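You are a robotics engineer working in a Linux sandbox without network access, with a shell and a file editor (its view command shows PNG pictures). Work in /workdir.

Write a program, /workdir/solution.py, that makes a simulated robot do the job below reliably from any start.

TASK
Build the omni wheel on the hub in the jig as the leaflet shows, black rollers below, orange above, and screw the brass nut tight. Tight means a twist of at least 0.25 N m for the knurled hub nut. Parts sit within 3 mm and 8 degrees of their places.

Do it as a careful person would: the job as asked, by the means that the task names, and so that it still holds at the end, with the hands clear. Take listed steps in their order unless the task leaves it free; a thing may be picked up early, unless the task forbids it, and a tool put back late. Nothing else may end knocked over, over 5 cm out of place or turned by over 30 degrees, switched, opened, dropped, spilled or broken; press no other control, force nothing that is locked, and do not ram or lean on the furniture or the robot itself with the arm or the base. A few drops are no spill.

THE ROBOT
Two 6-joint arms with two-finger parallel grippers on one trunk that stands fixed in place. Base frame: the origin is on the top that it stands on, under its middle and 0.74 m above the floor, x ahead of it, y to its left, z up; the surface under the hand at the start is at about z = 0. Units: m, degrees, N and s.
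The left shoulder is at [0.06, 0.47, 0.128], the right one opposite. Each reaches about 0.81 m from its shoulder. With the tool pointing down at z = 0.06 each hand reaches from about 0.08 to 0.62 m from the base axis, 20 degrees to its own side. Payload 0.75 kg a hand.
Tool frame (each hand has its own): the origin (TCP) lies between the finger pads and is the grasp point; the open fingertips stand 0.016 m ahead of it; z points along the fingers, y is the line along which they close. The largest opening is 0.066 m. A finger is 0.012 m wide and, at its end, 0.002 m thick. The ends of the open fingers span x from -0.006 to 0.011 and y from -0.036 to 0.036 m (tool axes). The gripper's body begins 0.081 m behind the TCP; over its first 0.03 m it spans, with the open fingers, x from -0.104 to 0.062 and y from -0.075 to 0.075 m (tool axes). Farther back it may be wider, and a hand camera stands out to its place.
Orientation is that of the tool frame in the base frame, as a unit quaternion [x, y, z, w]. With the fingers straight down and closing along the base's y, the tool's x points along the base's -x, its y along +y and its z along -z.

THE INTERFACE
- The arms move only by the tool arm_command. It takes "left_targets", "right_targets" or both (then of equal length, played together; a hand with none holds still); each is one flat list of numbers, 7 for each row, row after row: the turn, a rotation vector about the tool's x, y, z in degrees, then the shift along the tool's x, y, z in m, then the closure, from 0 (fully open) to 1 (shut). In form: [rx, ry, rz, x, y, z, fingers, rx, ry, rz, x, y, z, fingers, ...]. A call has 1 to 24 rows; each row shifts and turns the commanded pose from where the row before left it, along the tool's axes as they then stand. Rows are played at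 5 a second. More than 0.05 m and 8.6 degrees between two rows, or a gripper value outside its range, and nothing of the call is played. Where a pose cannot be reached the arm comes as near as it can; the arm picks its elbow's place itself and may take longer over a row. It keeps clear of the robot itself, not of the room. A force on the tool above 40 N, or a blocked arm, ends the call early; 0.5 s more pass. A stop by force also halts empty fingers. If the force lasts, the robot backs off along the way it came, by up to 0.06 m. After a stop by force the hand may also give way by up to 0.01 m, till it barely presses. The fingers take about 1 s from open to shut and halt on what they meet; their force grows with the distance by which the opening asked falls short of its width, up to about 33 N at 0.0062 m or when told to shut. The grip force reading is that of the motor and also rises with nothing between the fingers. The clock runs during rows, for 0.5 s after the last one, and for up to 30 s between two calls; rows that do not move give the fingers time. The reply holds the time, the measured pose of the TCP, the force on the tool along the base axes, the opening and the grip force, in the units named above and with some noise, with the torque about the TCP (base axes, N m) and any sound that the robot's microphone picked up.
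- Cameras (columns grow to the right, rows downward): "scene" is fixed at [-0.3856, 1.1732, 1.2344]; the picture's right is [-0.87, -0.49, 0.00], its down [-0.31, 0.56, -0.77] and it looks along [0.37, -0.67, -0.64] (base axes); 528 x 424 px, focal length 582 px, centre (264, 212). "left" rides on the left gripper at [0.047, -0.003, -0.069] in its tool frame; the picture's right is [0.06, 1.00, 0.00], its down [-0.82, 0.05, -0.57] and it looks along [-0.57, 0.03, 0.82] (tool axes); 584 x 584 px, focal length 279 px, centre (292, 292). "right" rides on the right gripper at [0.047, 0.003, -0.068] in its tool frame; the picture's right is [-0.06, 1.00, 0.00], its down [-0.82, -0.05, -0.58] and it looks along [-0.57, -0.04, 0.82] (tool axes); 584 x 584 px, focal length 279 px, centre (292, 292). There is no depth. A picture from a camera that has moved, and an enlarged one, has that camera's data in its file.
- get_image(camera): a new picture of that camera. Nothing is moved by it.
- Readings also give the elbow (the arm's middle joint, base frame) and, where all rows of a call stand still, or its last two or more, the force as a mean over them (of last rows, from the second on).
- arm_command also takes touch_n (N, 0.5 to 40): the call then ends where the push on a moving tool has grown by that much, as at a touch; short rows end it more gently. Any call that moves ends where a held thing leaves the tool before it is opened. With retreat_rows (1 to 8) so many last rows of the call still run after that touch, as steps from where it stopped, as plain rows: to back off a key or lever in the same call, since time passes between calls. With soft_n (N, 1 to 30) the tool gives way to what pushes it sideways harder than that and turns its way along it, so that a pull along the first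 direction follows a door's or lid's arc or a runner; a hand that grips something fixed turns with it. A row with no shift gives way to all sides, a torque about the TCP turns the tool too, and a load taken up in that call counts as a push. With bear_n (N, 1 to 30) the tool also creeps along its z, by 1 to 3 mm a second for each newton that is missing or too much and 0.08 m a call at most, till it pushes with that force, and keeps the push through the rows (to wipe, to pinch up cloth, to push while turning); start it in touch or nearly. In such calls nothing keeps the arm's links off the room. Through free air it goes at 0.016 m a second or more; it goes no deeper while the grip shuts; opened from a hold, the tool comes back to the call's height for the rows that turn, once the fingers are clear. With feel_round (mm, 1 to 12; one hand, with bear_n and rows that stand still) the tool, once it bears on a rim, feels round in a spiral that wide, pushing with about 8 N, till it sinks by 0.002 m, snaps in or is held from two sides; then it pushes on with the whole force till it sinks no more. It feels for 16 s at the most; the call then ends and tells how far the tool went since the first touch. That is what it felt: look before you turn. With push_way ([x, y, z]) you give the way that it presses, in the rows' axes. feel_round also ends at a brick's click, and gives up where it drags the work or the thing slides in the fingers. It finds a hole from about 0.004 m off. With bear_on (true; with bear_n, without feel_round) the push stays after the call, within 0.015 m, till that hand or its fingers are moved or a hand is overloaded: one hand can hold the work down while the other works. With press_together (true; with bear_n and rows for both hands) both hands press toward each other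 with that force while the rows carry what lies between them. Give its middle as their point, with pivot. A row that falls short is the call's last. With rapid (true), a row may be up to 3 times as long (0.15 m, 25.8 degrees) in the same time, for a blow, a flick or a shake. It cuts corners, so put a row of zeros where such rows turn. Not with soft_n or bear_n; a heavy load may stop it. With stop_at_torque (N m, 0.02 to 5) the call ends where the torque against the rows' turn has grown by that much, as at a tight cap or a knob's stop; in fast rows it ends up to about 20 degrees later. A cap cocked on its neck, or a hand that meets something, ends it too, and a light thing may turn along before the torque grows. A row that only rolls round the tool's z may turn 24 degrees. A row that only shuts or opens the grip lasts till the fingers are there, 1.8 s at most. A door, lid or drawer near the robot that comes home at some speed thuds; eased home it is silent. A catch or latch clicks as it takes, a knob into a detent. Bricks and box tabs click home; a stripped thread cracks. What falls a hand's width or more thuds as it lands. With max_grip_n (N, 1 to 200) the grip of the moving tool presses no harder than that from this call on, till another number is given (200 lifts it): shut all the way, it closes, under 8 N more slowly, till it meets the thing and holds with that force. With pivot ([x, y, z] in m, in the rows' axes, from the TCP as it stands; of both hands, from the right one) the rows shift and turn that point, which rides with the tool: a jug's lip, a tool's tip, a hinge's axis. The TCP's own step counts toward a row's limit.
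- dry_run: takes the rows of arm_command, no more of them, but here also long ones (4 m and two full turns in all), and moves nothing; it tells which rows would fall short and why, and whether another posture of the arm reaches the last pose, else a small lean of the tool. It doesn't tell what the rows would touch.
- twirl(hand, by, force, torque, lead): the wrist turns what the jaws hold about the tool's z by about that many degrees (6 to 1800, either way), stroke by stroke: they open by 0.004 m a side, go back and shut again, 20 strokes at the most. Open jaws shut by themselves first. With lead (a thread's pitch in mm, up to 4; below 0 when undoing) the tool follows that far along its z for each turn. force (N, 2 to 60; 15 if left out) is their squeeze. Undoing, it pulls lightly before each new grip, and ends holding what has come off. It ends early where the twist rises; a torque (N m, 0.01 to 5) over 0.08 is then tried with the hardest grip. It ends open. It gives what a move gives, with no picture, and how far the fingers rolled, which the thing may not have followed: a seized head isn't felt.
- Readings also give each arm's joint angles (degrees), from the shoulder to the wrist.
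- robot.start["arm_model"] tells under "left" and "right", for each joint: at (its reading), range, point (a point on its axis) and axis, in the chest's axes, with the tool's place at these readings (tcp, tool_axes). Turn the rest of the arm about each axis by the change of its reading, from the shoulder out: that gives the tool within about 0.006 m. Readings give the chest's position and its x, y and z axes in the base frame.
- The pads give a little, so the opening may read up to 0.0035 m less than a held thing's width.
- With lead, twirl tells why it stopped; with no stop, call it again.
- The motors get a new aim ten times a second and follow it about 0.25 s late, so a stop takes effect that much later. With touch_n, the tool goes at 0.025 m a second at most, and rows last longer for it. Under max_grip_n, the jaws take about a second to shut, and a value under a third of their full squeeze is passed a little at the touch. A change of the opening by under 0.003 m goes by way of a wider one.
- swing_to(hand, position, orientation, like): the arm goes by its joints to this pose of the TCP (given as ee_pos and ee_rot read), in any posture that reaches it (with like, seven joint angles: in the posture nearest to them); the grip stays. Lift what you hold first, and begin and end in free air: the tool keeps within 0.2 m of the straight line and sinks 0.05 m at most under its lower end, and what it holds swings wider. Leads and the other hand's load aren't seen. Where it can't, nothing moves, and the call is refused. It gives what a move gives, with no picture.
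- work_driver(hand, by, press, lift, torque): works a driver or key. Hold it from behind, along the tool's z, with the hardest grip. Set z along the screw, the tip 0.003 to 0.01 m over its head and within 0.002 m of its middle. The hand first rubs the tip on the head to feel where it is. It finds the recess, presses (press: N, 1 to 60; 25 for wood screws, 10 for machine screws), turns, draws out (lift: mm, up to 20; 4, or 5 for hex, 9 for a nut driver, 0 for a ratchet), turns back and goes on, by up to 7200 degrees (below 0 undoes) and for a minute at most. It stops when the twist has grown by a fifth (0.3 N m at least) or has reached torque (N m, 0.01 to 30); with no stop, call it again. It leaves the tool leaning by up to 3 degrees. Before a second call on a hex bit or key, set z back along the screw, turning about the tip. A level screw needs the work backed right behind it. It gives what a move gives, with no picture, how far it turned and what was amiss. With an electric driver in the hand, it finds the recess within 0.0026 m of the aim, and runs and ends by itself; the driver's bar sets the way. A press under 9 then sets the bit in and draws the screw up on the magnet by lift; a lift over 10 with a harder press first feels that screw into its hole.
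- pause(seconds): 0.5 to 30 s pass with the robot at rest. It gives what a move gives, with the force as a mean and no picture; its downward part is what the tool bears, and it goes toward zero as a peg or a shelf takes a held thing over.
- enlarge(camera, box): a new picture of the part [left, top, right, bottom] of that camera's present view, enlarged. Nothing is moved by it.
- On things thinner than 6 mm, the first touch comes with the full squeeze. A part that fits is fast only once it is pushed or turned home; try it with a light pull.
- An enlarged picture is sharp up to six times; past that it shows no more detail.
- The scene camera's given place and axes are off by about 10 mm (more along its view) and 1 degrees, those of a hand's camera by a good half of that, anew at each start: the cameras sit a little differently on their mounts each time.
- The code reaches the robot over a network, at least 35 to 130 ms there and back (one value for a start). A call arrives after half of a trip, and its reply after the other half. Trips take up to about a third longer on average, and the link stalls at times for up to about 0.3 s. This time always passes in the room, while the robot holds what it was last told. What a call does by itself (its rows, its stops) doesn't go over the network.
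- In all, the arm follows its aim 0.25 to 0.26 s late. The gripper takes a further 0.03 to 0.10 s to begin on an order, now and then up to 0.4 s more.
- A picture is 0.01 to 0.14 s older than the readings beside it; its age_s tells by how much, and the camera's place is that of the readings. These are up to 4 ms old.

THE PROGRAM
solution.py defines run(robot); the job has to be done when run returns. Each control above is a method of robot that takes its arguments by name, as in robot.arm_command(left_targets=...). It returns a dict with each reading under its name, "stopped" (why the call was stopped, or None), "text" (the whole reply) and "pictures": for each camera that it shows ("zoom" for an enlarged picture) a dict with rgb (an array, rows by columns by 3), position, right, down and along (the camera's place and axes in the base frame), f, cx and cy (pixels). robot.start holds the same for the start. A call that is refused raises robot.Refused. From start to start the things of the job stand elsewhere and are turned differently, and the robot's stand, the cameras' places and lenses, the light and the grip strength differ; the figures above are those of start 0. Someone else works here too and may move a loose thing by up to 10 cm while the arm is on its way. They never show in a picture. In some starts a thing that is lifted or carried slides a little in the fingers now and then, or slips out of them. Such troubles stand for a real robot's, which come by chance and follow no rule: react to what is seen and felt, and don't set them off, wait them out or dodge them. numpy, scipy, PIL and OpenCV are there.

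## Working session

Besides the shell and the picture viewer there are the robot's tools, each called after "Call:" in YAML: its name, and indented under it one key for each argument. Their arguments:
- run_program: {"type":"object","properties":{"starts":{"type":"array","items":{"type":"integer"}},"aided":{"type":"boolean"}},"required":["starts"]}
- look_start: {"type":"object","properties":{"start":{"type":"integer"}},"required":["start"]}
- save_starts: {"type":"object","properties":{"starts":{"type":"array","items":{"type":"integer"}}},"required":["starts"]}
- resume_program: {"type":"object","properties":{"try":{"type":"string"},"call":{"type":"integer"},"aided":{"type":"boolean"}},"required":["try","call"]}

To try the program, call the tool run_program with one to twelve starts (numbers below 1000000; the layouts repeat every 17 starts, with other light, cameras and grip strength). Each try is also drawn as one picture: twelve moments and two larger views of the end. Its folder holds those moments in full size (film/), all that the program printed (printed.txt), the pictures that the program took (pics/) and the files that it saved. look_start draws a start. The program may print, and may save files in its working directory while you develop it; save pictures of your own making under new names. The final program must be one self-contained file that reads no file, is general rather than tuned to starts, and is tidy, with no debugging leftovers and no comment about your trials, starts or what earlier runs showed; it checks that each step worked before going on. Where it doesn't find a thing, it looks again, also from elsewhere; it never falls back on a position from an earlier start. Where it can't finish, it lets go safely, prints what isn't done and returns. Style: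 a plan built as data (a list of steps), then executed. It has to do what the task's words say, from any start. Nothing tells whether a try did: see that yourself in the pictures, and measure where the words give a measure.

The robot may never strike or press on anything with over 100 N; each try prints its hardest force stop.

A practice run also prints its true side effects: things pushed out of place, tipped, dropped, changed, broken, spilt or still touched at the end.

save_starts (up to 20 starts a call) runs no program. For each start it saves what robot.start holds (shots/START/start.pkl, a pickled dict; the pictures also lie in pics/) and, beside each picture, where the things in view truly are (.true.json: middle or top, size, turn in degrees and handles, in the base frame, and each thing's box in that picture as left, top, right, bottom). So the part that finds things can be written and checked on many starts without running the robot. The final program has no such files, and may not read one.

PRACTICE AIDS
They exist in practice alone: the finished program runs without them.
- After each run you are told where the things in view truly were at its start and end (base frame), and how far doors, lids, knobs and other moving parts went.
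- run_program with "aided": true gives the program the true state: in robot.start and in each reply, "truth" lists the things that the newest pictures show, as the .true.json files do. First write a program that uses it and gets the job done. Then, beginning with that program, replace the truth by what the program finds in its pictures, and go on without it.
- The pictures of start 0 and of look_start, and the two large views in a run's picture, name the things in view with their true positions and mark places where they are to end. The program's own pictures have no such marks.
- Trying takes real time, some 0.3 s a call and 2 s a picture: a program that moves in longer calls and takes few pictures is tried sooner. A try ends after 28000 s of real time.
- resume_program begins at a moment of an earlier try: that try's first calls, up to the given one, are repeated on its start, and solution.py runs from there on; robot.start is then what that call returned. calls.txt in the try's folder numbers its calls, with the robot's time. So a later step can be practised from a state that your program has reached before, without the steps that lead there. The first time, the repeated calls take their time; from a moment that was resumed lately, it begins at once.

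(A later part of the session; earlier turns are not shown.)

```bash
cd /workdir; cat src/h_world.py src/i_plan.py
```

```text
# ---------------------------------------------------------------- what stands on the table

LOOSE_KINDS = (*PLATES, *ROLLERS, "nut")
BOARD_TOP, JIG_FOOT_TOP = 8.3 * MM, 5.6 * MM
LEAFLET_SLOPE, LEAFLET_HEIGHT = 2.1, 0.27


@dataclass(eq=False)
class Thing:
    kind: str
    T: np.ndarray
    score: float = 1.0
    seen_from: float = 1.0
    failures: list = field(default_factory=list)

    @property
    def place(self):
        return self.T[:3, 3]


def cell_of(point):
    return tuple(int(np.clip(round((v - axis[0]) / CELL), 0, len(axis) - 1)) for v, axis in zip(point, (TABLE_X, TABLE_Y)))


def above_table(kind, T):
    return shift(z=max(0.0, LOOKS[kind].rest - 1 * MM - T[2, 3])) @ T


def large_patches(mask, area):
    """The convex hulls of a mask's large patches."""
    mask = cv2.morphologyEx(mask.astype(np.uint8), cv2.MORPH_OPEN, np.ones((3, 3), np.uint8))
    hulls = np.zeros_like(mask)
    for outline in cv2.findContours(mask, cv2.RETR_EXTERNAL, cv2.CHAIN_APPROX_SIMPLE)[0]:
        if cv2.contourArea(outline) * CELL ** 2 > area:
            cv2.fillConvexPoly(hulls, cv2.convexHull(outline), 1)
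    return hulls > 0


def column(centre, profile):
    return Lathe(millimetres(profile), []).skin()[::3] + (centre[0], centre[1], 0.0)


def cylinder_gap(points, radius, low, high):
    return np.maximum(np.hypot(points[:, 0], points[:, 1]) - radius, np.maximum(low - points[:, 2], points[:, 2] - high))


class World:
    """The loose parts, the parts that are built in (the jig first), and everything else that is in the way."""

    def __init__(self, jig, views, arms):
        self.loose, self.built = [], [Thing("jig", jig)]
        self.map_table(views, arms)
        for view in views:
            self.note(view)

    @property
    def hub(self):
        return self.built[0].T

    def map_table(self, views, arms):
        """Where the table is, and points on the boards, the leaflets, the post and the arms' feet."""
        names = ("table", "wood", "paper")
        votes, seen = np.zeros((*TABLE.shape[:2], len(names))), np.zeros(TABLE.shape[:2])
        for view in views:
            laid, shown = view.from_above(np.dstack([view.colours()[name] for name in names]), 0.0)
            votes += laid * shown[..., None]
            seen += shown
        table, wood, paper = np.moveaxis(votes, 2, 0) / np.maximum(seen, 1)
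        self.ground = cv2.morphologyEx(np.uint8(table > 0.3), cv2.MORPH_CLOSE, np.ones((55, 55), np.uint8)) > 0
        self.board = large_patches(wood > 0.5, 0.004)
        self.board_points = lifted(TABLE[::2, ::2][self.board[::2, ::2]], BOARD_TOP)

        outside = (TABLE[..., 0] > self.hub[0, 3] + 0.12) | (TABLE[..., 1] > 0.56)
        leaflets = np.maximum.accumulate(large_patches(outside & (table < 0.15) & (paper > 0.4), 0.003), axis=0)
        height = np.minimum(np.cumsum(leaflets, axis=0) * CELL * LEAFLET_SLOPE, LEAFLET_HEIGHT)
        rim = leaflets & (cv2.erode(np.uint8(leaflets), np.ones((3, 3), np.uint8)) == 0)
        points = [np.dstack([TABLE, height])[::2, ::4][leaflets[::2, ::4]]]
        points += [lifted(TABLE[rim & (height > z)][::3], z) for z in np.arange(0, LEAFLET_HEIGHT, 0.015)]
        points.append(column((0, 0), [(0, 55), (60, 55), (80, 35), (450, 35)]))
        points += [column(arm.chain.shoulder, [(0, 104), (20, 104), (22, 66), (80, 66), (85, 56), (170, 56)]) for arm in arms]
        self.fixed = np.vstack(points)

        self.barred = leaflets | (np.abs(TABLE[..., 1]) > 0.68)
        for centre, radius in [((0, 0), 0.06)] + [(arm.chain.shoulder[:2], 0.1) for arm in arms]:
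            self.barred |= np.linalg.norm(TABLE - centre, axis=2) < radius

    def floor(self, spot):
        """The height of what lies flat on the table at a spot."""
        if (np.abs(apply(inv(self.hub), (*spot[:2], 0))[:2]) < (0.06, 0.035)).all():
            return JIG_FOOT_TOP
        return BOARD_TOP if self.board[cell_of(spot)] else 0.0

    def obstacles(self, near=None, without=None, extra=()):
        """Points that the hand must keep off, and points on boards and loose rollers, which it may brush."""
        hard, soft = [self.fixed], [self.board_points]
        for thing in [*self.loose, *self.built, *extra]:
            if thing is not without:
                (soft if thing.kind in ROLLERS and thing in self.loose else hard).append(apply(thing.T, SKINS[thing.kind]))
        sets = np.vstack(hard), np.vstack(soft)
        if near is None:
            return sets
        return [points[np.linalg.norm(points[:, :2] - near[:2], axis=1) < 0.09 + np.minimum(1.5 * points[:, 2], 0.15)]
                for points in sets]

    def of_kind(self, kind):
        return [thing for thing in self.loose if thing.kind == kind]

    def missing(self, kind):
        """How many parts of a kind are neither built in nor known to lie anywhere."""
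        return (6 if kind in ROLLERS else 1) - sum(thing.kind == kind for thing in self.loose + self.built)

    def on_wheel(self, place):
        return norm(place[:2] - self.hub[:2, 3]) < RIM + 5 * MM

    def on_hub(self, place):
        return norm(place[:2] - self.hub[:2, 3]) < 10 * MM

    def caught(self, kind, T):
        """Whether a plate is down on the hub's hexagon, or the nut on its thread."""
        return kind not in ROLLERS and self.on_hub(T[:3, 3]) and T[2, 3] < (STUD_TOP if kind == "nut" else HEX_TOP - 4 * MM)

    def filled(self, seat):
        return any(norm(thing.place - seat[:3, 3]) < 5 * MM for thing in self.built[1:])

    def reluctance(self, thing, arm, grip):
        """The cost of a choice: sure sightings and untried grips come first, and above all what lies on the wheel."""
        failed = sum(15 if one is arm and tried is grip else 3 for one, tried in thing.failures)
        return failed + 30 * max(0, 0.75 - thing.score) - 40 * self.on_wheel(thing.place)

    def top_plate(self):
        return [thing for thing in self.built if thing.kind in ("jig", *PLATES)][-1]

    def covers(self, view, without=None):
        return [(SHAPES[thing.kind], view.local(thing.T)) for thing in self.built if thing is not without]

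    def note(self, view):
        """Bring the loose parts up to date from a wide view."""
        eye, covers = view.camera[:3, 3], self.covers(view)
        for thing in list(self.loose):
            T, distance = view.local(thing.T), norm(thing.place - eye)
            enough = 0.45 if thing.kind in PLATES else 0.7
            if distance < max(thing.seen_from, 0.22) and in_view(view, thing.kind, T, covers) > enough:
                fit = fit_again(view, SHAPES[thing.kind], T, lying_spread(thing.kind, T), 10 * MM, covers)
                if fit.score > LOOKS[thing.kind].score and has_colour(view, thing.kind, fit.T):
                    thing.T, thing.score, thing.seen_from = above_table(thing.kind, view.camera @ fit.T), fit.score, distance
                else:
                    self.loose.remove(thing)
        plate = self.top_plate()
        deck = plate.place[2] + SKINS[plate.kind][:, 2].max()
        for kind in LOOSE_KINDS:
            if self.missing(kind) > 0 or any(thing.score < 0.7 for thing in self.of_kind(kind)):
                for spot in colour_spots(view, kind):
                    self.consider(view, kind, spot, self.floor(spot), covers)
            if self.missing(kind) > 0 and plate.kind in PLATES and kind not in PLATES:
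                for spot in filter(self.on_wheel, colour_spots(view, kind, deck - 6 * MM)):
                    self.consider(view, kind, spot, deck - 6 * MM, covers[:1])

    def consider(self, view, kind, spot, floor, covers):
        """Add what shows at a spot to the loose parts, if it is new and fits well."""
        eye, looks = view.camera[:3, 3], LOOKS[kind]

        def known(place, apart):
            return any(norm(np.cross(unit(place - eye), thing.place - eye)) < apart
                       for thing in self.loose + self.built if thing.kind == kind)

        if self.barred[cell_of(spot)] or known(np.array([*spot, floor + looks.height]), looks.radius + 4 * MM):
            return
        if in_view(view, kind, view.local(shift(*spot, floor + looks.rest)), covers) < 0.6:
            return
        fit = fit_at(view, kind, spot, floor=floor)
        T = above_table(kind, view.camera @ fit.T)
        on_plate = any(norm(thing.place[:2] - T[:2, 3]) < RIM for thing in self.loose if thing.kind in PLATES)
        if fit.score < looks.score + (0.25 if on_plate else 0.1) or known(T[:3, 3], 1.4 * looks.radius):
            return
        if in_view(view, kind, fit.T, covers) > 0.6 and has_colour(view, kind, fit.T):
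            self.loose.append(Thing(kind, T, fit.score, norm(T[:3, 3] - eye)))


# ---------------------------------------------------------------- room for the hand

HAND_BOXES = millimetres([[(-117, -81, -230), (75, 81, -73)], [(22, -28, -110), (75, 28, -55)]])
FINGER = millimetres([(-78, -30, 30, 40), (-55, -26, 25, 28), (-45, -25, 23, 26), (-33, -19, 21, 25),
                      (-12, -11.1, 14.3, 13.6), (15.5, -1.2, 8.8, 1.4)])


def hand_gap(T, opening, points):
    """How far the hand stays from the points and from the table."""
    local = apply(inv(T), points)
    x, side, z = local[:, 0], np.abs(local[:, 1]) - opening / 2, local[:, 2]
    low, high, thick = (np.interp(z, FINGER[:, 0], FINGER[:, k]) for k in (1, 2, 3))
    gaps = [np.maximum.reduce([low - x, x - high, -side, side - thick, z - FINGER[-1, 0], FINGER[0, 0] - z])]
    gaps += [np.maximum(low - local, local - high).max(1) for low, high in HAND_BOXES]
    tips = apply(T, [(x, y * (opening / 2 + FINGER[-1, 3]), FINGER[-1, 0]) for x in FINGER[-1, 1:3] for y in (1, -1)])
    return float(min(np.min(gaps, initial=1.0), tips[:, 2].min()))


def load_gap(kind, T, points):
    """How far a part at T stays from the table and from the points."""
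    skin = SKINS[kind]
    if kind in ROLLERS:
        gaps = cylinder_gap(apply(inv(T @ spin(EY, 90)), points), ROLLER_RADIUS, skin[:, 0].min(), skin[:, 0].max())
    else:
        local = apply(inv(T), points)
        gaps = cylinder_gap(local, np.hypot(skin[:, 0], skin[:, 1]).max(), 0.0, skin[:, 2].max())
    return float(min(np.min(gaps, initial=1.0), apply(T, skin)[:, 2].min()))


# ---------------------------------------------------------------- choosing arm, grip and route

HOVER, LIFT = 50 * MM, 45 * MM
ROOM, GREATEST_RISK = 20 * MM, 0.6


@dataclass
class Handling:
    """How to hold one kind of part. `grips` are tool poses in its frame; `twins` are turns that leave it the same.

    Both come with costs.
    """
    width: float
    grips: list
    twins: list


def grip_at(point, pitch, pad):
    """The tool pose that has the pads' point `pad` (x, z) on `point`, pitched about the line of closing."""
    return shift(*millimetres(point)) @ spin(EY, pitch) @ pose(DOWN) @ shift(-pad[0] * MM, 0, -pad[1] * MM)


def plate_handling(spoke, height):
    grips = [(0.5 * abs(pitch - 8), spin(EZ, spoke) @ grip_at((43, 0, height), pitch, (3.2, 11)))
             for pitch in (8, 13, 3, 18)]
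    return Handling(15 * MM, grips, [(0, spin(EZ, 60 * k)) for k in range(6)])


ROLLER_HANDLING = Handling(
    2 * ROLLER_RADIUS,
    [(0.4 * abs(pitch), grip_at((0, 0, 0), pitch, (3.5, 9))) for pitch in (0, 8, -8, 16, -16, 24, -24)],
    [(0.6 * abs(lean), spin(EZ, flip) @ spin(EX, lean)) for lean in (0, 6, -6, 12, -12, 18, -18) for flip in (0, 180)])

HANDLING = {
    "blue": plate_handling(30, 7.5),
    "white": plate_handling(0, 21),
    "green": plate_handling(0, 7.5),
    "black": ROLLER_HANDLING,
    "orange": ROLLER_HANDLING,
    "nut": Handling(41.4 * MM,
                    [(abs(pitch), grip_at((0, 0, 7.5), pitch, (0, 11))) for pitch in (0, 10, -10, 20, -20)],
                    [(0, spin(EZ, 20 * k)) for k in range(18)]),
}


def headroom(kind, seat):
    """The height over its seat to which a part is carried."""
    return 32 * MM if kind in ROLLERS else STUD_TOP + 24 * MM - seat[2, 3]


@dataclass
class Stance:
    """How an arm holds a part at some place: its pose, turned to suit, the tool's, and the way clear above."""
    cost: float
    part: np.ndarray
    tool: np.ndarray
    opening: float
    rise: float


@dataclass
class Job:
    """One part to be carried by one arm, to its seat or else to a better place on the table.

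    `grip` is the tool's pose in the part's frame as planned, `held` as measured.
    """
    cost: float
    thing: Thing
    arm: Arm
    grip: np.ndarray
    take: Stance
    put: Stance
    to_seat: bool = True
    held: np.ndarray = None


def strain(arm, poses):
    """The cost of the arm's postures at these tool poses; infinite where it cannot take one."""
    q, cost = None, 0.0
    for T in poses:
        wrist = apply(T, (0, 0, -arm.chain.hand)) - arm.chain.shoulder
        q = arm.solve(T, q) if norm(wrist) < arm.chain.span else None
        if arm.chain.slack(q) < 4 or q[2] < np.radians(18):
            return np.inf
        cost = max(cost, 0.4 * (40 - np.degrees(q[2])), 0.5 * (18 - arm.chain.slack(q)), 0.03 * abs(np.degrees(q[5])))
    return cost


def stance(arm, kind, T, grip, obstacles, rise, spares, bound=np.inf):
    """The cheapest stance under `bound` for a part at T, with room to open by one of `spares` and back off."""
    handling, (hard, soft), best = HANDLING[kind], obstacles, None
    for cost, twin in handling.twins:
        tool = T @ twin @ grip
        if cost >= bound or tool[2, 2] > -0.82:
            continue
        ends = [tool @ shift(z=-HOVER), shift(z=rise) @ tool]
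        cost += strain(arm, [tool, *ends])
        for narrowness, spare in enumerate(spares):
            if cost + 3 * narrowness < bound:
                opening, way = handling.width + 2 * spare, [tool @ shift(z=-back) for back in millimetres([0, 6, 20])]
                gap, brush = (min(hand_gap(at, opening, points) for at in way) / MM for points in (hard, soft))
                gap = min(gap, *(hand_gap(at, opening, hard) / MM - 5 for at in ends))
                total = cost + 3 * narrowness + 3 * max(0, 3 - gap) + 3 * max(0, 2 - brush)
                if gap > 0.3 and total < bound:
                    best, bound = Stance(total, T @ twin, tool, opening, rise), total
    return best


def taking(world, arm, thing, grip, bound=np.inf, extra=()):
    """A stance for lifting a loose part. A nut on the stud is never lifted: the hub stands loose in the jig."""
    hard, soft = world.obstacles(thing.place, thing, extra)
    on_hub = world.on_hub(thing.place)
    if on_hub and thing.kind == "nut":
        return None
    if not on_hub and min(load_gap(thing.kind, shift(z=z) @ thing.T, hard) for z in (LIFT / 2, LIFT)) < -1 * MM:
        return None
    rise = max(LIFT, headroom(thing.kind, thing.T)) if on_hub else LIFT
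    return stance(arm, thing.kind, thing.T, grip, (hard, soft), rise, millimetres([6, 3.5]), bound)


def seating(world, arm, kind, seat, grip, extra=()):
    obstacles = world.obstacles(seat[:3, 3], None, extra)
    return stance(arm, kind, seat, grip, obstacles, headroom(kind, seat), millimetres([3]))


def seat_options(world, arms, kind, seat, extra=()):
    """Each arm and grip with which a part can be seated: (cost, arm, grip, stance), the cheapest first."""
    grips = HANDLING[kind].grips[:1 if kind == "nut" else None]
    options = [(cost, arm, grip, seating(world, arm, kind, seat, grip, extra)) for arm in arms for cost, grip in grips]
    return sorted([(cost + put.cost, arm, grip, put) for cost, arm, grip, put in options if put], key=lambda o: o[0])


def direct_job(world, things, options, bound=np.inf, extra=()):
    """The cheapest job under `bound` that carries one of the things straight to its seat."""
    best = None
    for cost, arm, grip, put in options:
        for thing in things:
            before = cost + world.reluctance(thing, arm, grip)
            take = before < bound and taking(world, arm, thing, grip, bound - before, extra)
            if take:
                bound = before + take.cost
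                best = Job(bound, thing, arm, grip, take, put)
    return best


def free_spots(world, thing):
    """Places on the bare table with room round them for a thing, well away from the wheel."""
    radius = LOOKS[thing.kind].radius
    blocked = ~world.ground | world.barred | world.board
    blocked |= np.linalg.norm(TABLE - world.hub[:2, 3], axis=2) < RIM + 35 * MM
    for points in world.obstacles(without=thing):
        cells = np.rint((points[:, :2] - TABLE[0, 0]) / CELL).astype(int)
        blocked[tuple(np.clip(cells, 0, np.array(blocked.shape) - 1).T)] = True
    room = cv2.distanceTransform(np.uint8(~blocked), cv2.DIST_L2, 5) * CELL
    needed = radius + (15 * MM if thing.kind in PLATES else 30 * MM)
    return TABLE[::6, ::6][room[::6, ::6] > needed]


def relay_job(world, arms, things, options, extra=()):
    """A job that lays one of the things where it can be taken well for one of the seat options."""
    best = None
    for thing in things:
        kind, spots = thing.kind, free_spots(world, thing)
        takes = [(cost, arm, grip, taking(world, arm, thing, grip)) for arm in arms for cost, grip in HANDLING[kind].grips]
        takes = [(cost + take.cost + world.reluctance(thing, arm, grip), arm, grip, take)
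                 for cost, arm, grip, take in takes if take]
        for cost, arm, grip, take in sorted(takes, key=lambda option: option[0])[:4]:
            if best and cost + options[0][0] >= best.cost - 3:
                break
            stretch = [max(abs(one.distance(spot) - 0.4) for one in (arm, options[0][1])) + 0.1 * norm(spot - thing.place[:2])
                       for spot in spots]
            for spot in spots[np.argsort(stretch)[:12:3]]:
                for yaw in (0, 45, 90, 135) if kind in ROLLERS else (0, 30) if kind in PLATES else (0,):
                    laid = Thing(kind, pose(turn(EZ, arm.facing(spot) + yaw), (*spot, LOOKS[kind].rest)))
                    bound = best.cost - cost if best else np.inf
                    put = stance(arm, kind, laid.T, grip, world.obstacles(laid.place, thing), LIFT, millimetres([5]),
                                 bound - options[0][0])
                    onward = put and direct_job(world, [laid], options, bound - put.cost, extra)
                    if onward:
                        best = Job(cost + put.cost + onward.cost, thing, arm, grip, take, put, False)
    return best


def best_job(world, arms, things, options):
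    """A job for one of the things: straight to the seat, unless a relay is much easier."""
    direct = direct_job(world, things, options)
    relay = None if direct and direct.cost < 35 else relay_job(world, arms, things, options)
    return relay if relay and (not direct or relay.cost + 10 < direct.cost) else direct


def raised(arm, q, height):
    """Joint angles with the tool lifted to a height, clear of the arm's foot and drawn in as far as that needs."""
    T = arm.at(q)
    outward = unit((T[:3, 3] - arm.chain.shoulder) * (1, 1, 0))
    for out in max(0.0, 0.26 - arm.distance(T[:3, 3])) - np.arange(0, 0.2, 0.01):
        found = arm.solve(shift(*(out * outward + max(0, height - T[2, 3]) * EZ)) @ T, q)
        if arm.chain.slack(found) > 3 and found[2] > np.radians(18):
            return found
    return q


def waypoints(arm, goal):
    """Postures to pass on the way to a goal: waist, reach and roll of the raised ends, in every mixture."""
    found = []
    for height in (0.1, 0.16, 0.22):
        ends = [raised(arm, q, height) for q in (arm.q, goal)]
        for waist, reach, roll in product(ends + [arm.parked], ends + [arm.parked], ends):
            q = np.concatenate([waist[:1], reach[1:5], roll[5:]])
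            if all(np.abs(q - other).max() > 0.01 for other in [arm.q, goal] + found):
                found.append(q)
    return found


def route(world, arm, goal, load=None):
    """Joint angles to swing through to the goal, clear of everything. `load`: kind and grip of a held part."""
    points = np.vstack(world.obstacles())

    def gap(q):
        T = arm.at(q)
        near = points[(np.linalg.norm(points - T[:3, 3], axis=1) < 0.3) & (points[:, 2] > T[2, 3] - 0.1)]
        return min(hand_gap(T, arm.opening, near), load_gap(load[0], T @ inv(load[1]), near) if load else 1.0)

    def length(a, b):
        return np.degrees(np.abs(b - a) * (1, 1, 1, 0.5, 0.5, 0.2)).max()

    def risk(a, b):
        """The share of its room that a swing gives up. Close by tight ends it cannot have the whole room."""
        count, first, last = int(length(a, b) / 1.5) + 2, gap(a), gap(b)
        worst = 0.0 if b is goal else max(0.0, 0.7 * (1 - last / ROOM))
        for k in range(1, count):
            if worst >= GREATEST_RISK:
                break
            wanted = min(ROOM, *(end - 0.3 * abs(end) + 0.3 * MM * away for end, away in ((first, k), (last, count - k))))
            worst = max(worst, (wanted - gap(a + (b - a) * k / count)) / max(wanted, 5 * MM))
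        return worst

    if risk(arm.q, goal) == 0:
        return [goal]
    stops, reached, queue = [arm.q, goal, *waypoints(arm, goal)], set(), [(0.0, 0.0, True, [0])]
    while queue:
        estimate, cost, checked, way = heappop(queue)
        here = stops[way[-1]]
        if way[-1] in reached:
            continue
        if not checked:
            danger = risk(stops[way[-2]], here)
            if danger < GREATEST_RISK:
                heappush(queue, (estimate + 20 * danger, cost + 20 * danger, True, way))
        elif here is goal:
            return [stops[k] for k in way[1:]]
        else:
            reached.add(way[-1])
            for k, q in enumerate(stops):
                onward = cost + 1 + length(here, q) / 40
                heappush(queue, (onward + (q is not goal) + length(q, goal) / 40, onward, False, way + [k]))
    raise Trouble("there is no clear way for the %s arm" % arm.side)
```

```bash
cd /workdir; sed -n 1,250p src/j_steps.py
```

```text
# ---------------------------------------------------------------- the steps

# Views of the table, about each shoulder: radius, lean of the fingers, and headings (outward is positive).
SURVEY = ((0.16, 0, (0, -85)), (0.27, 10, (-75, -10)), (0.40, 15, (-8, -38, -72)))
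SURVEY_HEIGHT = 0.24
# Views of the hub: distance, lean and roll.
HUB_VIEWS = ((0.17, 12, -80), (0.17, 22, 80), (0.2, 32, 0))
# A roller's way into its pocket: shift toward its low end and height over its seat (mm), and tilt.
ROCKING = ((-1, 21, 9), (-1, 13.5, 9), (3.5, 12.5, 9), (3.5, 6, 9), (0.3, 4, 0), (0, -0.5, 0))
# Heights of a part's underside on its way down the hub.
OVER_STUD, ON_THREAD, OVER_HEX, ON_HEX = STUD_TOP + 9 * MM, STUD_TOP - 6 * MM, HEX_TOP + 6 * MM, HEX_TOP - 9 * MM
# The nut: degrees and descent of one stroke, and the twists (N m) at which it counts as snug and as tight.
STROKE, STROKE_SINK = 300, 2.3 * MM
SNUG, TIGHT, TIGHT_ENOUGH = 0.2, 0.5, 0.37
# The share by which a roller's distance from the camera, judged by its size, may be off.
DEPTH_DOUBT = 0.02


def held_spread(kind):
    return spread(4, 0.7, 3, 0.1, 8, 2) if kind in ROLLERS else spread(4, 4, 5, 6, 6, 3)


def at_height(seat, z):
    return shift(z=z - seat[2, 3]) @ seat


class Builder:
    def __init__(self, robot):
        self.robot = robot
        self.arms = [Arm(robot, side) for side in ("left", "right")]
        self.world = None

    # ---- looking

    def view(self, arm, around=None):
        """A picture from the hand's camera, enlarged round some points if they are given."""
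        if around is None:
            return View(self.robot.get_image(camera=arm.side)["pictures"][arm.side], arm)
        pixels = arm.lens.pixels(apply(inv(arm.tool @ arm.mount), around))
        half = min(np.ptp(pixels, axis=0).max() / 2, arm.lens.size.min() / 2)
        middle = np.clip((pixels.min(0) + pixels.max(0)) / 2, half, arm.lens.size - half)
        box = [int(v) for v in (*(middle - half), *(middle + half))]
        return View(self.robot.enlarge(camera=arm.side, box=box)["pictures"]["zoom"], arm)

    def look(self, arm):
        view = self.view(arm).mask_fingers()
        self.world.note(view)
        return view

    def sight_fingers(self, arm):
        """Find the fingertips in the hand's camera, half open and open."""
        sightings = []
        for opening in (25 * MM, FULL_OPENING):
            arm.grip(opening)
            view = self.view(arm, apply(arm.tool, millimetres([(0, 55, 0), (0, -55, 0)])))
            sightings.append((view, "fingers", fit_fingers(view, min(opening, 65.8 * MM))))
        sightings.sort(key=lambda sighting: -sighting[2].score)
        arm.mount = inv(sightings[0][2].T)
        return sightings[:1] + [sighting for sighting in sightings[1:] if sighting[2].score > 0.85]

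    def sweep(self, arm, places):
        """Views from those of some places, given as to `Arm.outward`, that an arm reaches."""
        views = []
        for place in places:
            q = arm.solve(arm.outward(*place))
            if arm.chain.slack(q) > 2:
                arm.swing(q)
                views.append(self.view(arm).mask_fingers())
        arm.swing(arm.parked)
        return views

    def hub_places(self, arm, hub):
        for distance, lean, roll in HUB_VIEWS:
            lean += 8 * (arm.distance(hub) > 0.53)
            out, _, up = turn(EY, lean) @ (distance * EZ)
            yield arm.facing(hub), arm.distance(hub) - out, 0.03 + up, lean, roll

    def survey(self):
        """Look over the table with both hands, calibrate the arms on what they see, and map it."""
        for arm in self.arms:
            arm.swing(arm.parked)
        views, sightings = [], [sighting for arm in self.arms for sighting in self.sight_fingers(arm)]
        for turned in (0, 14, 7):
            for arm in self.arms:
                more = self.sweep(arm, [(arm.sign * (azimuth + turned), radius, SURVEY_HEIGHT, lean)
                                        for radius, lean, azimuths in SURVEY for azimuth in azimuths])
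                views += more
                sightings += sight(more, PLATES, rough=True)
            calibrate(self.arms, sightings, np.eye(4))
            jigs = sight(views, ["jig"])
            if jigs:
                break
        else:
            raise Trouble("the jig is not to be seen")
        view, _, fit = max(jigs, key=lambda sighting: sighting[2].score)
        hub = upright(view.camera @ fit.T)
        close = [view for arm in self.arms for view in self.sweep(arm, self.hub_places(arm, hub[:3, 3]))]
        sightings += sight(close, PLATES) + [turned_like(sighting, hub) for sighting in jigs + sight(close, ["jig"])]
        self.world = World(calibrate(self.arms, sightings, hub), views + close, self.arms)

    def look_from(self, arm, place):
        """A wide view from a place, or None if the arm cannot get there."""
        try:
            self.travel(arm, arm.outward(*place))
            arm.grip(FULL_OPENING)
        except Trouble:
            return None
        return self.look(arm)

    def nearest_arms(self):
        return sorted(self.arms, key=lambda arm: norm(arm.tool[:3, 3] - self.world.hub[:3, 3]))

    def over_wheel(self, arm, turned=0):
        hub = self.world.hub[:3, 3]
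        return arm.facing(hub) + turned, arm.distance(hub) - 0.06, 0.2, 22

    def search(self, kind, near, turned):
        """Look over the table until all parts of a kind are found, beginning near a point."""
        places = [(arm, self.over_wheel(arm, turned / 2)) for arm in self.arms]
        places += [(arm, (arm.sign * azimuth + turned, radius + 0.03, 0.2, lean))
                   for arm in self.arms for radius, lean, azimuths in SURVEY for azimuth in azimuths]
        for arm, place in sorted(places, key=lambda item: norm((item[0].outward(*item[1])[:3, 3] - near)[:2])):
            if self.world.missing(kind) <= 0:
                return
            self.look_from(arm, place)

    # ---- moving

    def travel(self, arm, T, load=None):
        """Bring a tool to a pose through free air, with the other arm out of the way."""
        other, = (one for one in self.arms if one is not arm)
        self.park(other)
        self.swing(arm, arm.solve(T), load)

    def park(self, arm):
        if np.abs(arm.q - arm.parked).max() > 0.1:
            self.swing(arm, arm.parked)

    def swing(self, arm, q, load=None):
        if arm.chain.slack(q) < 1:
            raise Trouble("the %s arm cannot reach the pose" % arm.side)
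        for stop in route(self.world, arm, q, load):
            arm.swing(stop)

    def stand_clear(self):
        for arm in self.arms if self.world else ():
            self.park(arm)

    # ---- taking and putting down

    def pick(self, job):
        """Take a loose part, looking at it again from just above."""
        arm, thing = job.arm, job.thing
        for _ in range(3):
            self.travel(arm, job.take.tool @ shift(z=-HOVER))
            arm.grip(job.take.opening)
            self.look(arm)
            if thing not in self.world.loose:
                raise Trouble("the %s part is not where it was" % thing.kind)
            take = taking(self.world, arm, thing, job.grip)
            if take is None:
                raise Trouble("the %s part cannot be taken as planned" % thing.kind)
            change, job.take = inv(job.take.tool) @ take.tool, take
            if angle_of(change) < 15 and norm(change[:3, 3]) < 15 * MM:
                break
        else:
            self.travel(arm, job.take.tool @ shift(z=-HOVER))
        arm.grip(job.take.opening)
        arm.move(job.take.tool @ shift(z=-25 * MM), job.take.tool)
        arm.grip(0.0)
        job.held = job.grip @ shift(*(inv(job.take.tool) @ arm.tool)[:3, 3] * (1, 0, 1))
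        self.check_hold(job)
        self.world.loose.remove(thing)
        arm.move(shift(z=job.take.rise) @ arm.tool, step=10 * MM)
        self.check_hold(job)

    def holds(self, job):
        return job.arm.closure == 1 and -6 * MM < job.arm.opening - HANDLING[job.thing.kind].width < 5 * MM

    def check_hold(self, job):
        if not self.holds(job):
            raise Trouble("the %s part is not in the fingers" % job.thing.kind)

    def see_held(self, job, view):
        """Measure how the part sits in the fingers; gives its shape and pose in the picture."""
        self.check_hold(job)
        kind, mount = job.thing.kind, job.arm.mount
        fit = fit_again(view, SHAPES[kind], inv(job.held @ mount), held_spread(kind), 6 * MM)
        if fit.score < 0.4:
            raise Trouble("the %s part is not seen in the fingers" % kind)
        job.held = inv(mount @ fit.T)
        return SHAPES[kind], fit.T

    def carry(self, job):
        self.travel(job.arm, shift(z=job.put.rise) @ job.put.part @ job.held, (job.thing.kind, job.held))

    def lay_down(self, job):
        """Put the held part on the table."""
        self.carry(job)
        try:
            self.see_held(job, self.view(job.arm).mask_fingers())
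        except Trouble:
            self.check_hold(job)
        tool = job.put.part @ job.held
        job.arm.move(shift(z=15 * MM) @ tool, shift(z=-1 * MM) @ tool)
        self.let_go(job.arm, job.put.opening)
        self.world.loose.append(Thing(job.thing.kind, job.put.part))

    def let_go(self, arm, opening):
        arm.grip(opening)
        arm.move(arm.tool @ shift(z=-20 * MM), arm.tool @ shift(z=-HOVER), step=10 * MM)

    def recover(self, job):
        """After a mishap: put a held part back where it lay, or else open the fingers, and get clear.

        A part that is already on the hub is let go there, since pulling at it could lift the hub out of the jig.
        """
        arm, thing = job.arm, job.thing
        thing.failures.append((arm, job.grip))
        if self.holds(job) and thing not in self.world.loose and not self.world.caught(thing.kind, arm.tool @ inv(job.held)):
            try:
                if self.world.on_wheel(arm.tool[:3, 3]):
                    arm.move(at_height(arm.tool, max(arm.tool[2, 3], 0.14)))
                job.put = job.take
                self.lay_down(job)
                self.world.loose[-1].failures = thing.failures
                return
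            except Trouble as trouble:
                print("Mishap:", trouble)
        arm.grip(max(arm.opening + 6 * MM, job.take.opening))
        arm.back_off(HOVER if arm.tool[2, 3] < 0.12 else 0.0)
        self.look(arm)

    # ---- seating

    def wheel_shift(self, view, kind, covers, pressed=False):
        """The wheel's pose as a view shows it, against its pose in the map; None if it doesn't show."""
        base = self.world.built[0] if kind in PLATES else self.world.top_plate()
        tilt = 1.5 if pressed else 0.3
        sigma = spread(2, 2, 1.5, 0.3, 0.3, 0.2) if kind in PLATES else spread(2, 2, 1.5, tilt, tilt, 1.5)
        covers = covers + self.world.covers(view, base)
        fit = fit_again(view, SHAPES[base.kind], view.local(base.T), sigma, 3 * MM, covers)
        return view.camera @ fit.T @ inv(base.T) if fit.score > 0.4 else None

    def measure(self, job, pressed=False):
        """Picture the held part over the wheel; gives its seat as this arm sees it, and its offset from there."""
        arm, kind = job.arm, job.thing.kind
        around = apply(arm.tool, millimetres([(-25, 0, 10), (50, 40, 25), (50, -40, 25)])) if kind in ROLLERS else None
```

```bash
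cd /workdir; sed -n 250,500p src/j_steps.py; cat src/k_plan.py
```

```text
        around = apply(arm.tool, millimetres([(-25, 0, 10), (50, 40, 25), (50, -40, 25)])) if kind in ROLLERS else None
        view = self.view(arm, around).mask_fingers()
        moved = self.wheel_shift(view, kind, [self.see_held(job, view)], pressed)
        if moved is None:
            raise Trouble("the wheel is not seen in its place")
        seat = moved @ job.put.part
        return seat, (arm.tool @ inv(job.held) - seat)[:3, 3]

    def line_up(self, job, seat, z, within):
        """Bring the held part onto the hub's axis at a height; gives its seat as last seen."""
        for _ in range(3):
            job.arm.move(at_height(seat, z) @ job.held)
            seat, offset = self.measure(job)
            if norm(offset[:2]) < within:
                break
        return seat

    def rock_in(self, job, seat):
        """Poses that take a roller into its pocket one end first, so that the pocket's wall guides the other."""
        hard = self.world.obstacles(seat[:3, 3])[0]

        def way(side):
            axis = side * seat[:3, 0]
            return [pose(turn(np.cross(EZ, axis), tilt) @ seat[:3, :3], seat[:3, 3] + (ahead * axis + up * EZ) * MM)
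                    @ job.held for ahead, up, tilt in ROCKING]

        def cost(poses):
            room = min(hand_gap(T, job.arm.opening, hard) for T in poses[:2]) / MM
            return min(strain(job.arm, poses), 50) + 3 * max(0, 3 - room) + 10 * poses[0][2, 2]

        return min(way(1), way(-1), key=cost)

    def seat_roller(self, job):
        self.carry(job)
        seat, offset = self.measure(job)
        for attempt in range(6):
            if offset[2] > 8 * MM:
                job.arm.move(*self.rock_in(job, seat), step=4 * MM)
            else:
                job.arm.move(shift(z=6 * MM) @ seat @ job.held, shift(z=-0.5 * MM) @ seat @ job.held, step=3 * MM)
            seat, offset = self.measure(job, pressed=True)
            if offset[2] < (2.5 * MM if attempt < 2 else 5.5 * MM) and norm(offset[:2]) < 3 * MM:
                return
            if offset[2] > 8 * MM or norm(offset[:2]) > 5 * MM:
                job.arm.move(shift(z=25 * MM - offset[2]) @ job.arm.tool)
                seat, offset = self.measure(job)
        raise Trouble("the roller does not go into its pocket")

    def seat_plate(self, job):
        """Thread a plate over the stud, start it on the hexagon, and take it down as far as it slides freely."""
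        arm = job.arm
        self.carry(job)
        seat = self.line_up(job, self.measure(job)[0], OVER_STUD, 2 * MM)
        for yaw in (0, 0, 1.5, -1.5, 0):
            seat = self.line_up(job, seat, OVER_HEX, 1.5 * MM)
            arm.move(at_height(seat, ON_HEX) @ spin(EZ, yaw) @ job.held)
            seat, offset = self.measure(job)
            if seat[2, 3] + offset[2] < ON_HEX + 4.5 * MM:
                break
            if seat[2, 3] + offset[2] > OVER_HEX:
                seat = self.line_up(job, seat, OVER_STUD, 1.5 * MM)
        else:
            raise Trouble("the %s plate does not go onto the hub" % job.thing.kind)
        for z in np.linspace(ON_HEX, seat[2, 3], int((ON_HEX - seat[2, 3]) / (16 * MM)) + 2)[1:]:
            goal = at_height(seat, z) @ job.held
            arm.move(goal)
            if arm.tool[2, 3] > goal[2, 3] + 7 * MM:
                return

    def wound_back(self, arm, seat, grip):
        """The nut's seat, turned so that the wrist has a whole stroke ahead of it."""
        q = arm.solve(at_height(seat, STUD_TOP) @ grip)
        return seat @ spin(EZ, STROKE / 2 + arm.clockwise * np.degrees(q[5]))

    def seat_nut(self, job):
        """Set the nut on the stud and start it on the thread."""
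        job.put.part = self.wound_back(job.arm, job.put.part, job.held)
        self.carry(job)
        seat = self.line_up(job, self.measure(job)[0], OVER_STUD - 3 * MM, 1.2 * MM)
        job.arm.move(at_height(seat, ON_THREAD) @ job.held)
        self.stroke(job.arm)

    def judge(self, view, thing):
        """Where a part lies that should be in its seat (None if it doesn't show), and whether it is in."""
        kind, seat, covers = thing.kind, thing.T, self.world.covers(view, thing)
        T = view.local(at_height(seat, ON_THREAD) if kind == "nut" else seat)
        fit = fit_again(view, SHAPES[kind], T, spread(2, 2, 2, 0.1, 0.7, 2), 3 * MM, covers)
        free = fit_again(view, SHAPES[kind], T, spread(4, 4, 8, 0.1 if kind in ROLLERS else 5, 8, 8), 8 * MM, covers)
        fit = free if free.score > fit.score + 0.03 else fit
        moved = self.wheel_shift(view, kind, [(SHAPES[kind], fit.T)])
        if fit.score < 0.55 or fit.count < 40 or moved is None:
            return None, False
        T = inv(moved) @ view.camera @ fit.T
        if T[2, 3] < seat[2, 3] - 4 * MM:
            return None, False
        miss = apply(inv(seat) @ T, millimetres([(22, 0, 0), (-22, 0, 0), (0, 0, 0)]))
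        if kind in ROLLERS:
            eye = apply(inv(seat), view.camera[:3, 3])
            miss -= eye * np.clip(miss[2] @ eye / (eye @ eye), -DEPTH_DOUBT, DEPTH_DOUBT)
            return T, np.hypot(miss[:, 1], miss[:, 2]).max() < 2.6 * MM and abs(miss[2, 0]) < 3 * MM
        return T, norm(miss[2, :2]) < 3 * MM and miss[:, 2].max() < (17 * MM if kind == "nut" else 3 * MM)

    def inspect(self, arm, kind, seat):
        """Look at a part that should be in its seat. It goes on the list of the built or of the loose parts."""
        around = seat[:3, 3] + 45 * MM * np.vstack([EX, -EX, EY, -EY]) if kind in ROLLERS else None
        T, seated = self.judge(self.view(arm, around).mask_fingers(), Thing(kind, seat))
        if seated:
            self.world.built.append(Thing(kind, seat))
        elif T is not None:
            self.world.loose.append(Thing(kind, T, seen_from=0.15))

    def examine(self, kind, seat):
        """Bring a hand over a seat to see whether a part that is on no list sits in it."""
        for _, arm, _, put in seat_options(self.world, self.arms, kind, seat)[:1]:
            self.travel(arm, put.tool @ shift(z=-HOVER))
            arm.grip(FULL_OPENING if kind == "nut" else put.opening)
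            self.inspect(arm, kind, seat)

    # ---- the steps of the plan

    def carry_out(self, job):
        kind = job.thing.kind
        try:
            self.pick(job)
            if job.to_seat:
                (self.seat_roller if kind in ROLLERS else self.seat_plate if kind in PLATES else self.seat_nut)(job)
                self.let_go(job.arm, job.put.opening)
                self.inspect(job.arm, kind, job.put.part)
            else:
                self.lay_down(job)
        except Trouble as trouble:
            print("Mishap:", trouble)
            self.recover(job)

    def make_room(self, kind, seat, before):
        """Move away the parts of a kind that the parts `before`, once built in, would put out of the hand's reach."""
        world = self.world
        wheel = [Thing(other, world.hub @ place) for other, place in before]

        def hemmed_in(thing):
            return norm(thing.place[:2] - world.hub[:2, 3]) < 0.2 and not any(
                taking(world, arm, thing, grip, 25 - cost, wheel)
                for arm in self.arms for cost, grip in HANDLING[kind].grips)

        for attempt in range(8):
            if attempt < 3:
                self.search(kind, world.hub[:3, 3], 12 * (attempt % 3 - 1))
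            things = list(filter(hemmed_in, world.of_kind(kind)))
            options = things and seat_options(world, self.arms, kind, world.hub @ seat, wheel)
            job = options and relay_job(world, self.arms, things, options, wheel)
            if not job:
                return
            self.carry_out(job)

    def install(self, kind, seat):
        """Get a part of a kind into its seat, by way of another place on the table if need be."""
        world, seat, last_seen = self.world, self.world.hub @ seat, self.world.hub[:3, 3]
        for attempt in range(8):
            unsure = world.missing(kind) > 0 and (attempt or not world.of_kind(kind))
            if unsure and world.on_wheel(last_seen) and not world.filled(seat):
                self.examine(kind, seat)
            if world.filled(seat):
                return
            if unsure:
                self.search(kind, last_seen, 12 * (attempt % 3 - 1))
            options = seat_options(world, self.arms, kind, seat)
            job = options and best_job(world, self.arms, world.of_kind(kind), options)
            if job:
                self.carry_out(job)
                last_seen = job.arm.tool[:3, 3]
            else:
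                world.loose, last_seen = [thing for thing in world.loose if thing.kind != kind], world.hub[:3, 3]
        if not world.filled(seat):
            raise Trouble("the %s part could not be put in" % kind)

    def check_rollers(self, kind, seats):
        """Look at all rollers of a layer before they are covered, and put back any that is out."""
        world, arm = self.world, self.nearest_arms()[0]
        world.loose = [thing for thing in world.loose if thing.kind != kind]
        self.travel(arm, arm.outward(*self.over_wheel(arm)))
        arm.grip(FULL_OPENING)
        view = self.view(arm, apply(world.top_plate().T, SKINS["white"] * 1.15)).mask_fingers()
        world.built = [thing for thing in world.built if thing.kind != kind or self.judge(view, thing)[1]]
        for seat in seats:
            self.install(kind, seat)

    def see_nut(self, arm, seat, height):
        """The nut's seat as an arm sees it, and the nut's height over that, which was `height` when last seen."""
        view, shape = self.view(arm).mask_fingers(), SHAPES["nut"]
        fit = fit_again(view, shape, view.local(shift(z=height) @ seat), spread(2, 2, 4, 1, 1, 0.1), 4 * MM)
        moved = self.wheel_shift(view, "nut", [(shape, fit.T)])
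        if fit.score < 0.45 or moved is None:
            self.world.built.pop()
            raise Trouble("the nut is not seen on the stud")
        return moved @ seat, (view.camera @ fit.T - moved @ seat)[2, 3]

    def stroke(self, arm):
        """Turn the held nut on by one stroke; tells whether it became snug."""
        try:
            arm.roll(STROKE, STROKE_SINK, stop_at_torque=SNUG)
            return False
        except Stopped:
            arm.aim = arm.resting(arm.q)
            return True

    def wrench(self, arm):
        """Twist the held nut in small steps, until it is tight or slips in the fingers; gives the greatest twist."""
        twists = [0.0]
        while twists[-1] < TIGHT and len(twists) < 12:
            arm.roll(1.5)
            twists.append(arm.torque[2])
        return max(twists)

    def tighten(self, seat):
        """Screw the nut down, stroke by stroke, until it sits on the wheel and resists the twist that is asked.

        For strokes the nut is held on the wrist's axis, for the last twist in the middle of the pads.
        """
        self.install("nut", seat)
        grip, opening = HANDLING["nut"].grips[0][1], HANDLING["nut"].width + 12 * MM
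        arm, height, twist_reached, snug, firm = self.nearest_arms()[0], 10 * MM, 0.0, False, False
        seat = self.wound_back(arm, self.world.hub @ seat, grip)
        above = at_height(seat, STUD_TOP + 32 * MM) @ grip
        for count in range(16):
            self.travel(arm, above)
            arm.grip(opening)
            seen, height = self.see_nut(arm, seat, height)
            if twist_reached > TIGHT_ENOUGH and height < 2.5 * MM:
                print("The nut is down and took a twist of %.2f N m." % twist_reached)
                return
            firm = height < (2.5 * MM if snug else -np.inf if firm else 0.7 * MM)
            tool = shift(z=max(height - 0.5 * MM, 0.0)) @ seen @ grip
            tool = tool @ spin(EZ, 7 * count) @ shift(x=-3 * MM) if firm else tool
            try:
                arm.move(shift(z=12 * MM) @ tool, tool)
                arm.grip(0.0)
                twist_reached = self.wrench(arm) if firm else 0.0
                snug = twist_reached > SNUG if firm else self.stroke(arm)
            except Trouble as trouble:
                print("Mishap:", trouble)
            arm.grip(opening)
            arm.move(at_height(arm.tool, above[2, 3]), step=10 * MM)
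        raise Trouble("the nut did not get tight")


# ---------------------------------------------------------------- the plan

def pockets(first, plate_top):
    """The six rollers' seats in a slotted plate."""
    place = shift(SLOT_MID, 0, plate_top - SLOT_DEPTH + 1.9 * MM) @ spin(EZ, 90)
    return [spin(EZ, first + 60 * k) @ place for k in range(6)]


# The layers in the leaflet's order, each with its parts' seats in the jig's frame.
LAYERS = [("blue", [shift(z=FLANGE_TOP)]),
          ("black", pockets(0, FLANGE_TOP + 12 * MM)),
          ("white", [shift(z=FLANGE_TOP + 12 * MM)]),
          ("orange", pockets(30, FLANGE_TOP + 42 * MM)),
          ("green", [shift(z=FLANGE_TOP + 42 * MM)]),
          ("nut", [shift(z=FLANGE_TOP + 54 * MM)])]


def make_plan():
    """The steps: what each is called, and the builder's method that does it, with its arguments."""
    clearing, building, wheel = [], [], []
    for kind, seats in LAYERS:
        name = kind + (" roller" if kind in ROLLERS else " plate" if kind in PLATES else "")
        if wheel:
            before = wheel + [(kind, seat) for seat in seats[:-1]]
            clearing.append(("clear any %s from beside the hub" % name, Builder.make_room, (kind, seats[-1], before)))
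        building += [("put in the %s (%d of %d)" % (name, k + 1, len(seats)), Builder.install, (kind, seat))
                     for k, seat in enumerate(seats)]
        if kind in ROLLERS:
            building.append(("check the %ss" % name, Builder.check_rollers, (kind, seats)))
        wheel += [(kind, seat) for seat in seats]
    return [("look over the table", Builder.survey, ()), *clearing, *building,
            ("screw the nut tight", Builder.tighten, (wheel[-1][1],))]


def succeeds(builder, name, method, arguments):
    """Carry out one step, with two more tries if it fails."""
    for _ in range(3):
        try:
            method(builder, *arguments)
            return True
        except Trouble as trouble:
            print("Could not %s: %s." % (name, trouble))
    return False


def run(robot):
    builder, plan = Builder(robot), make_plan()
    while plan and succeeds(builder, *plan[0]):
        plan.pop(0)
    succeeds(builder, "take the hands away", Builder.stand_clear, ())
    print("Not done: %s." % "; ".join(step[0] for step in plan) if plan else "The wheel is built and the nut is tight.")
```

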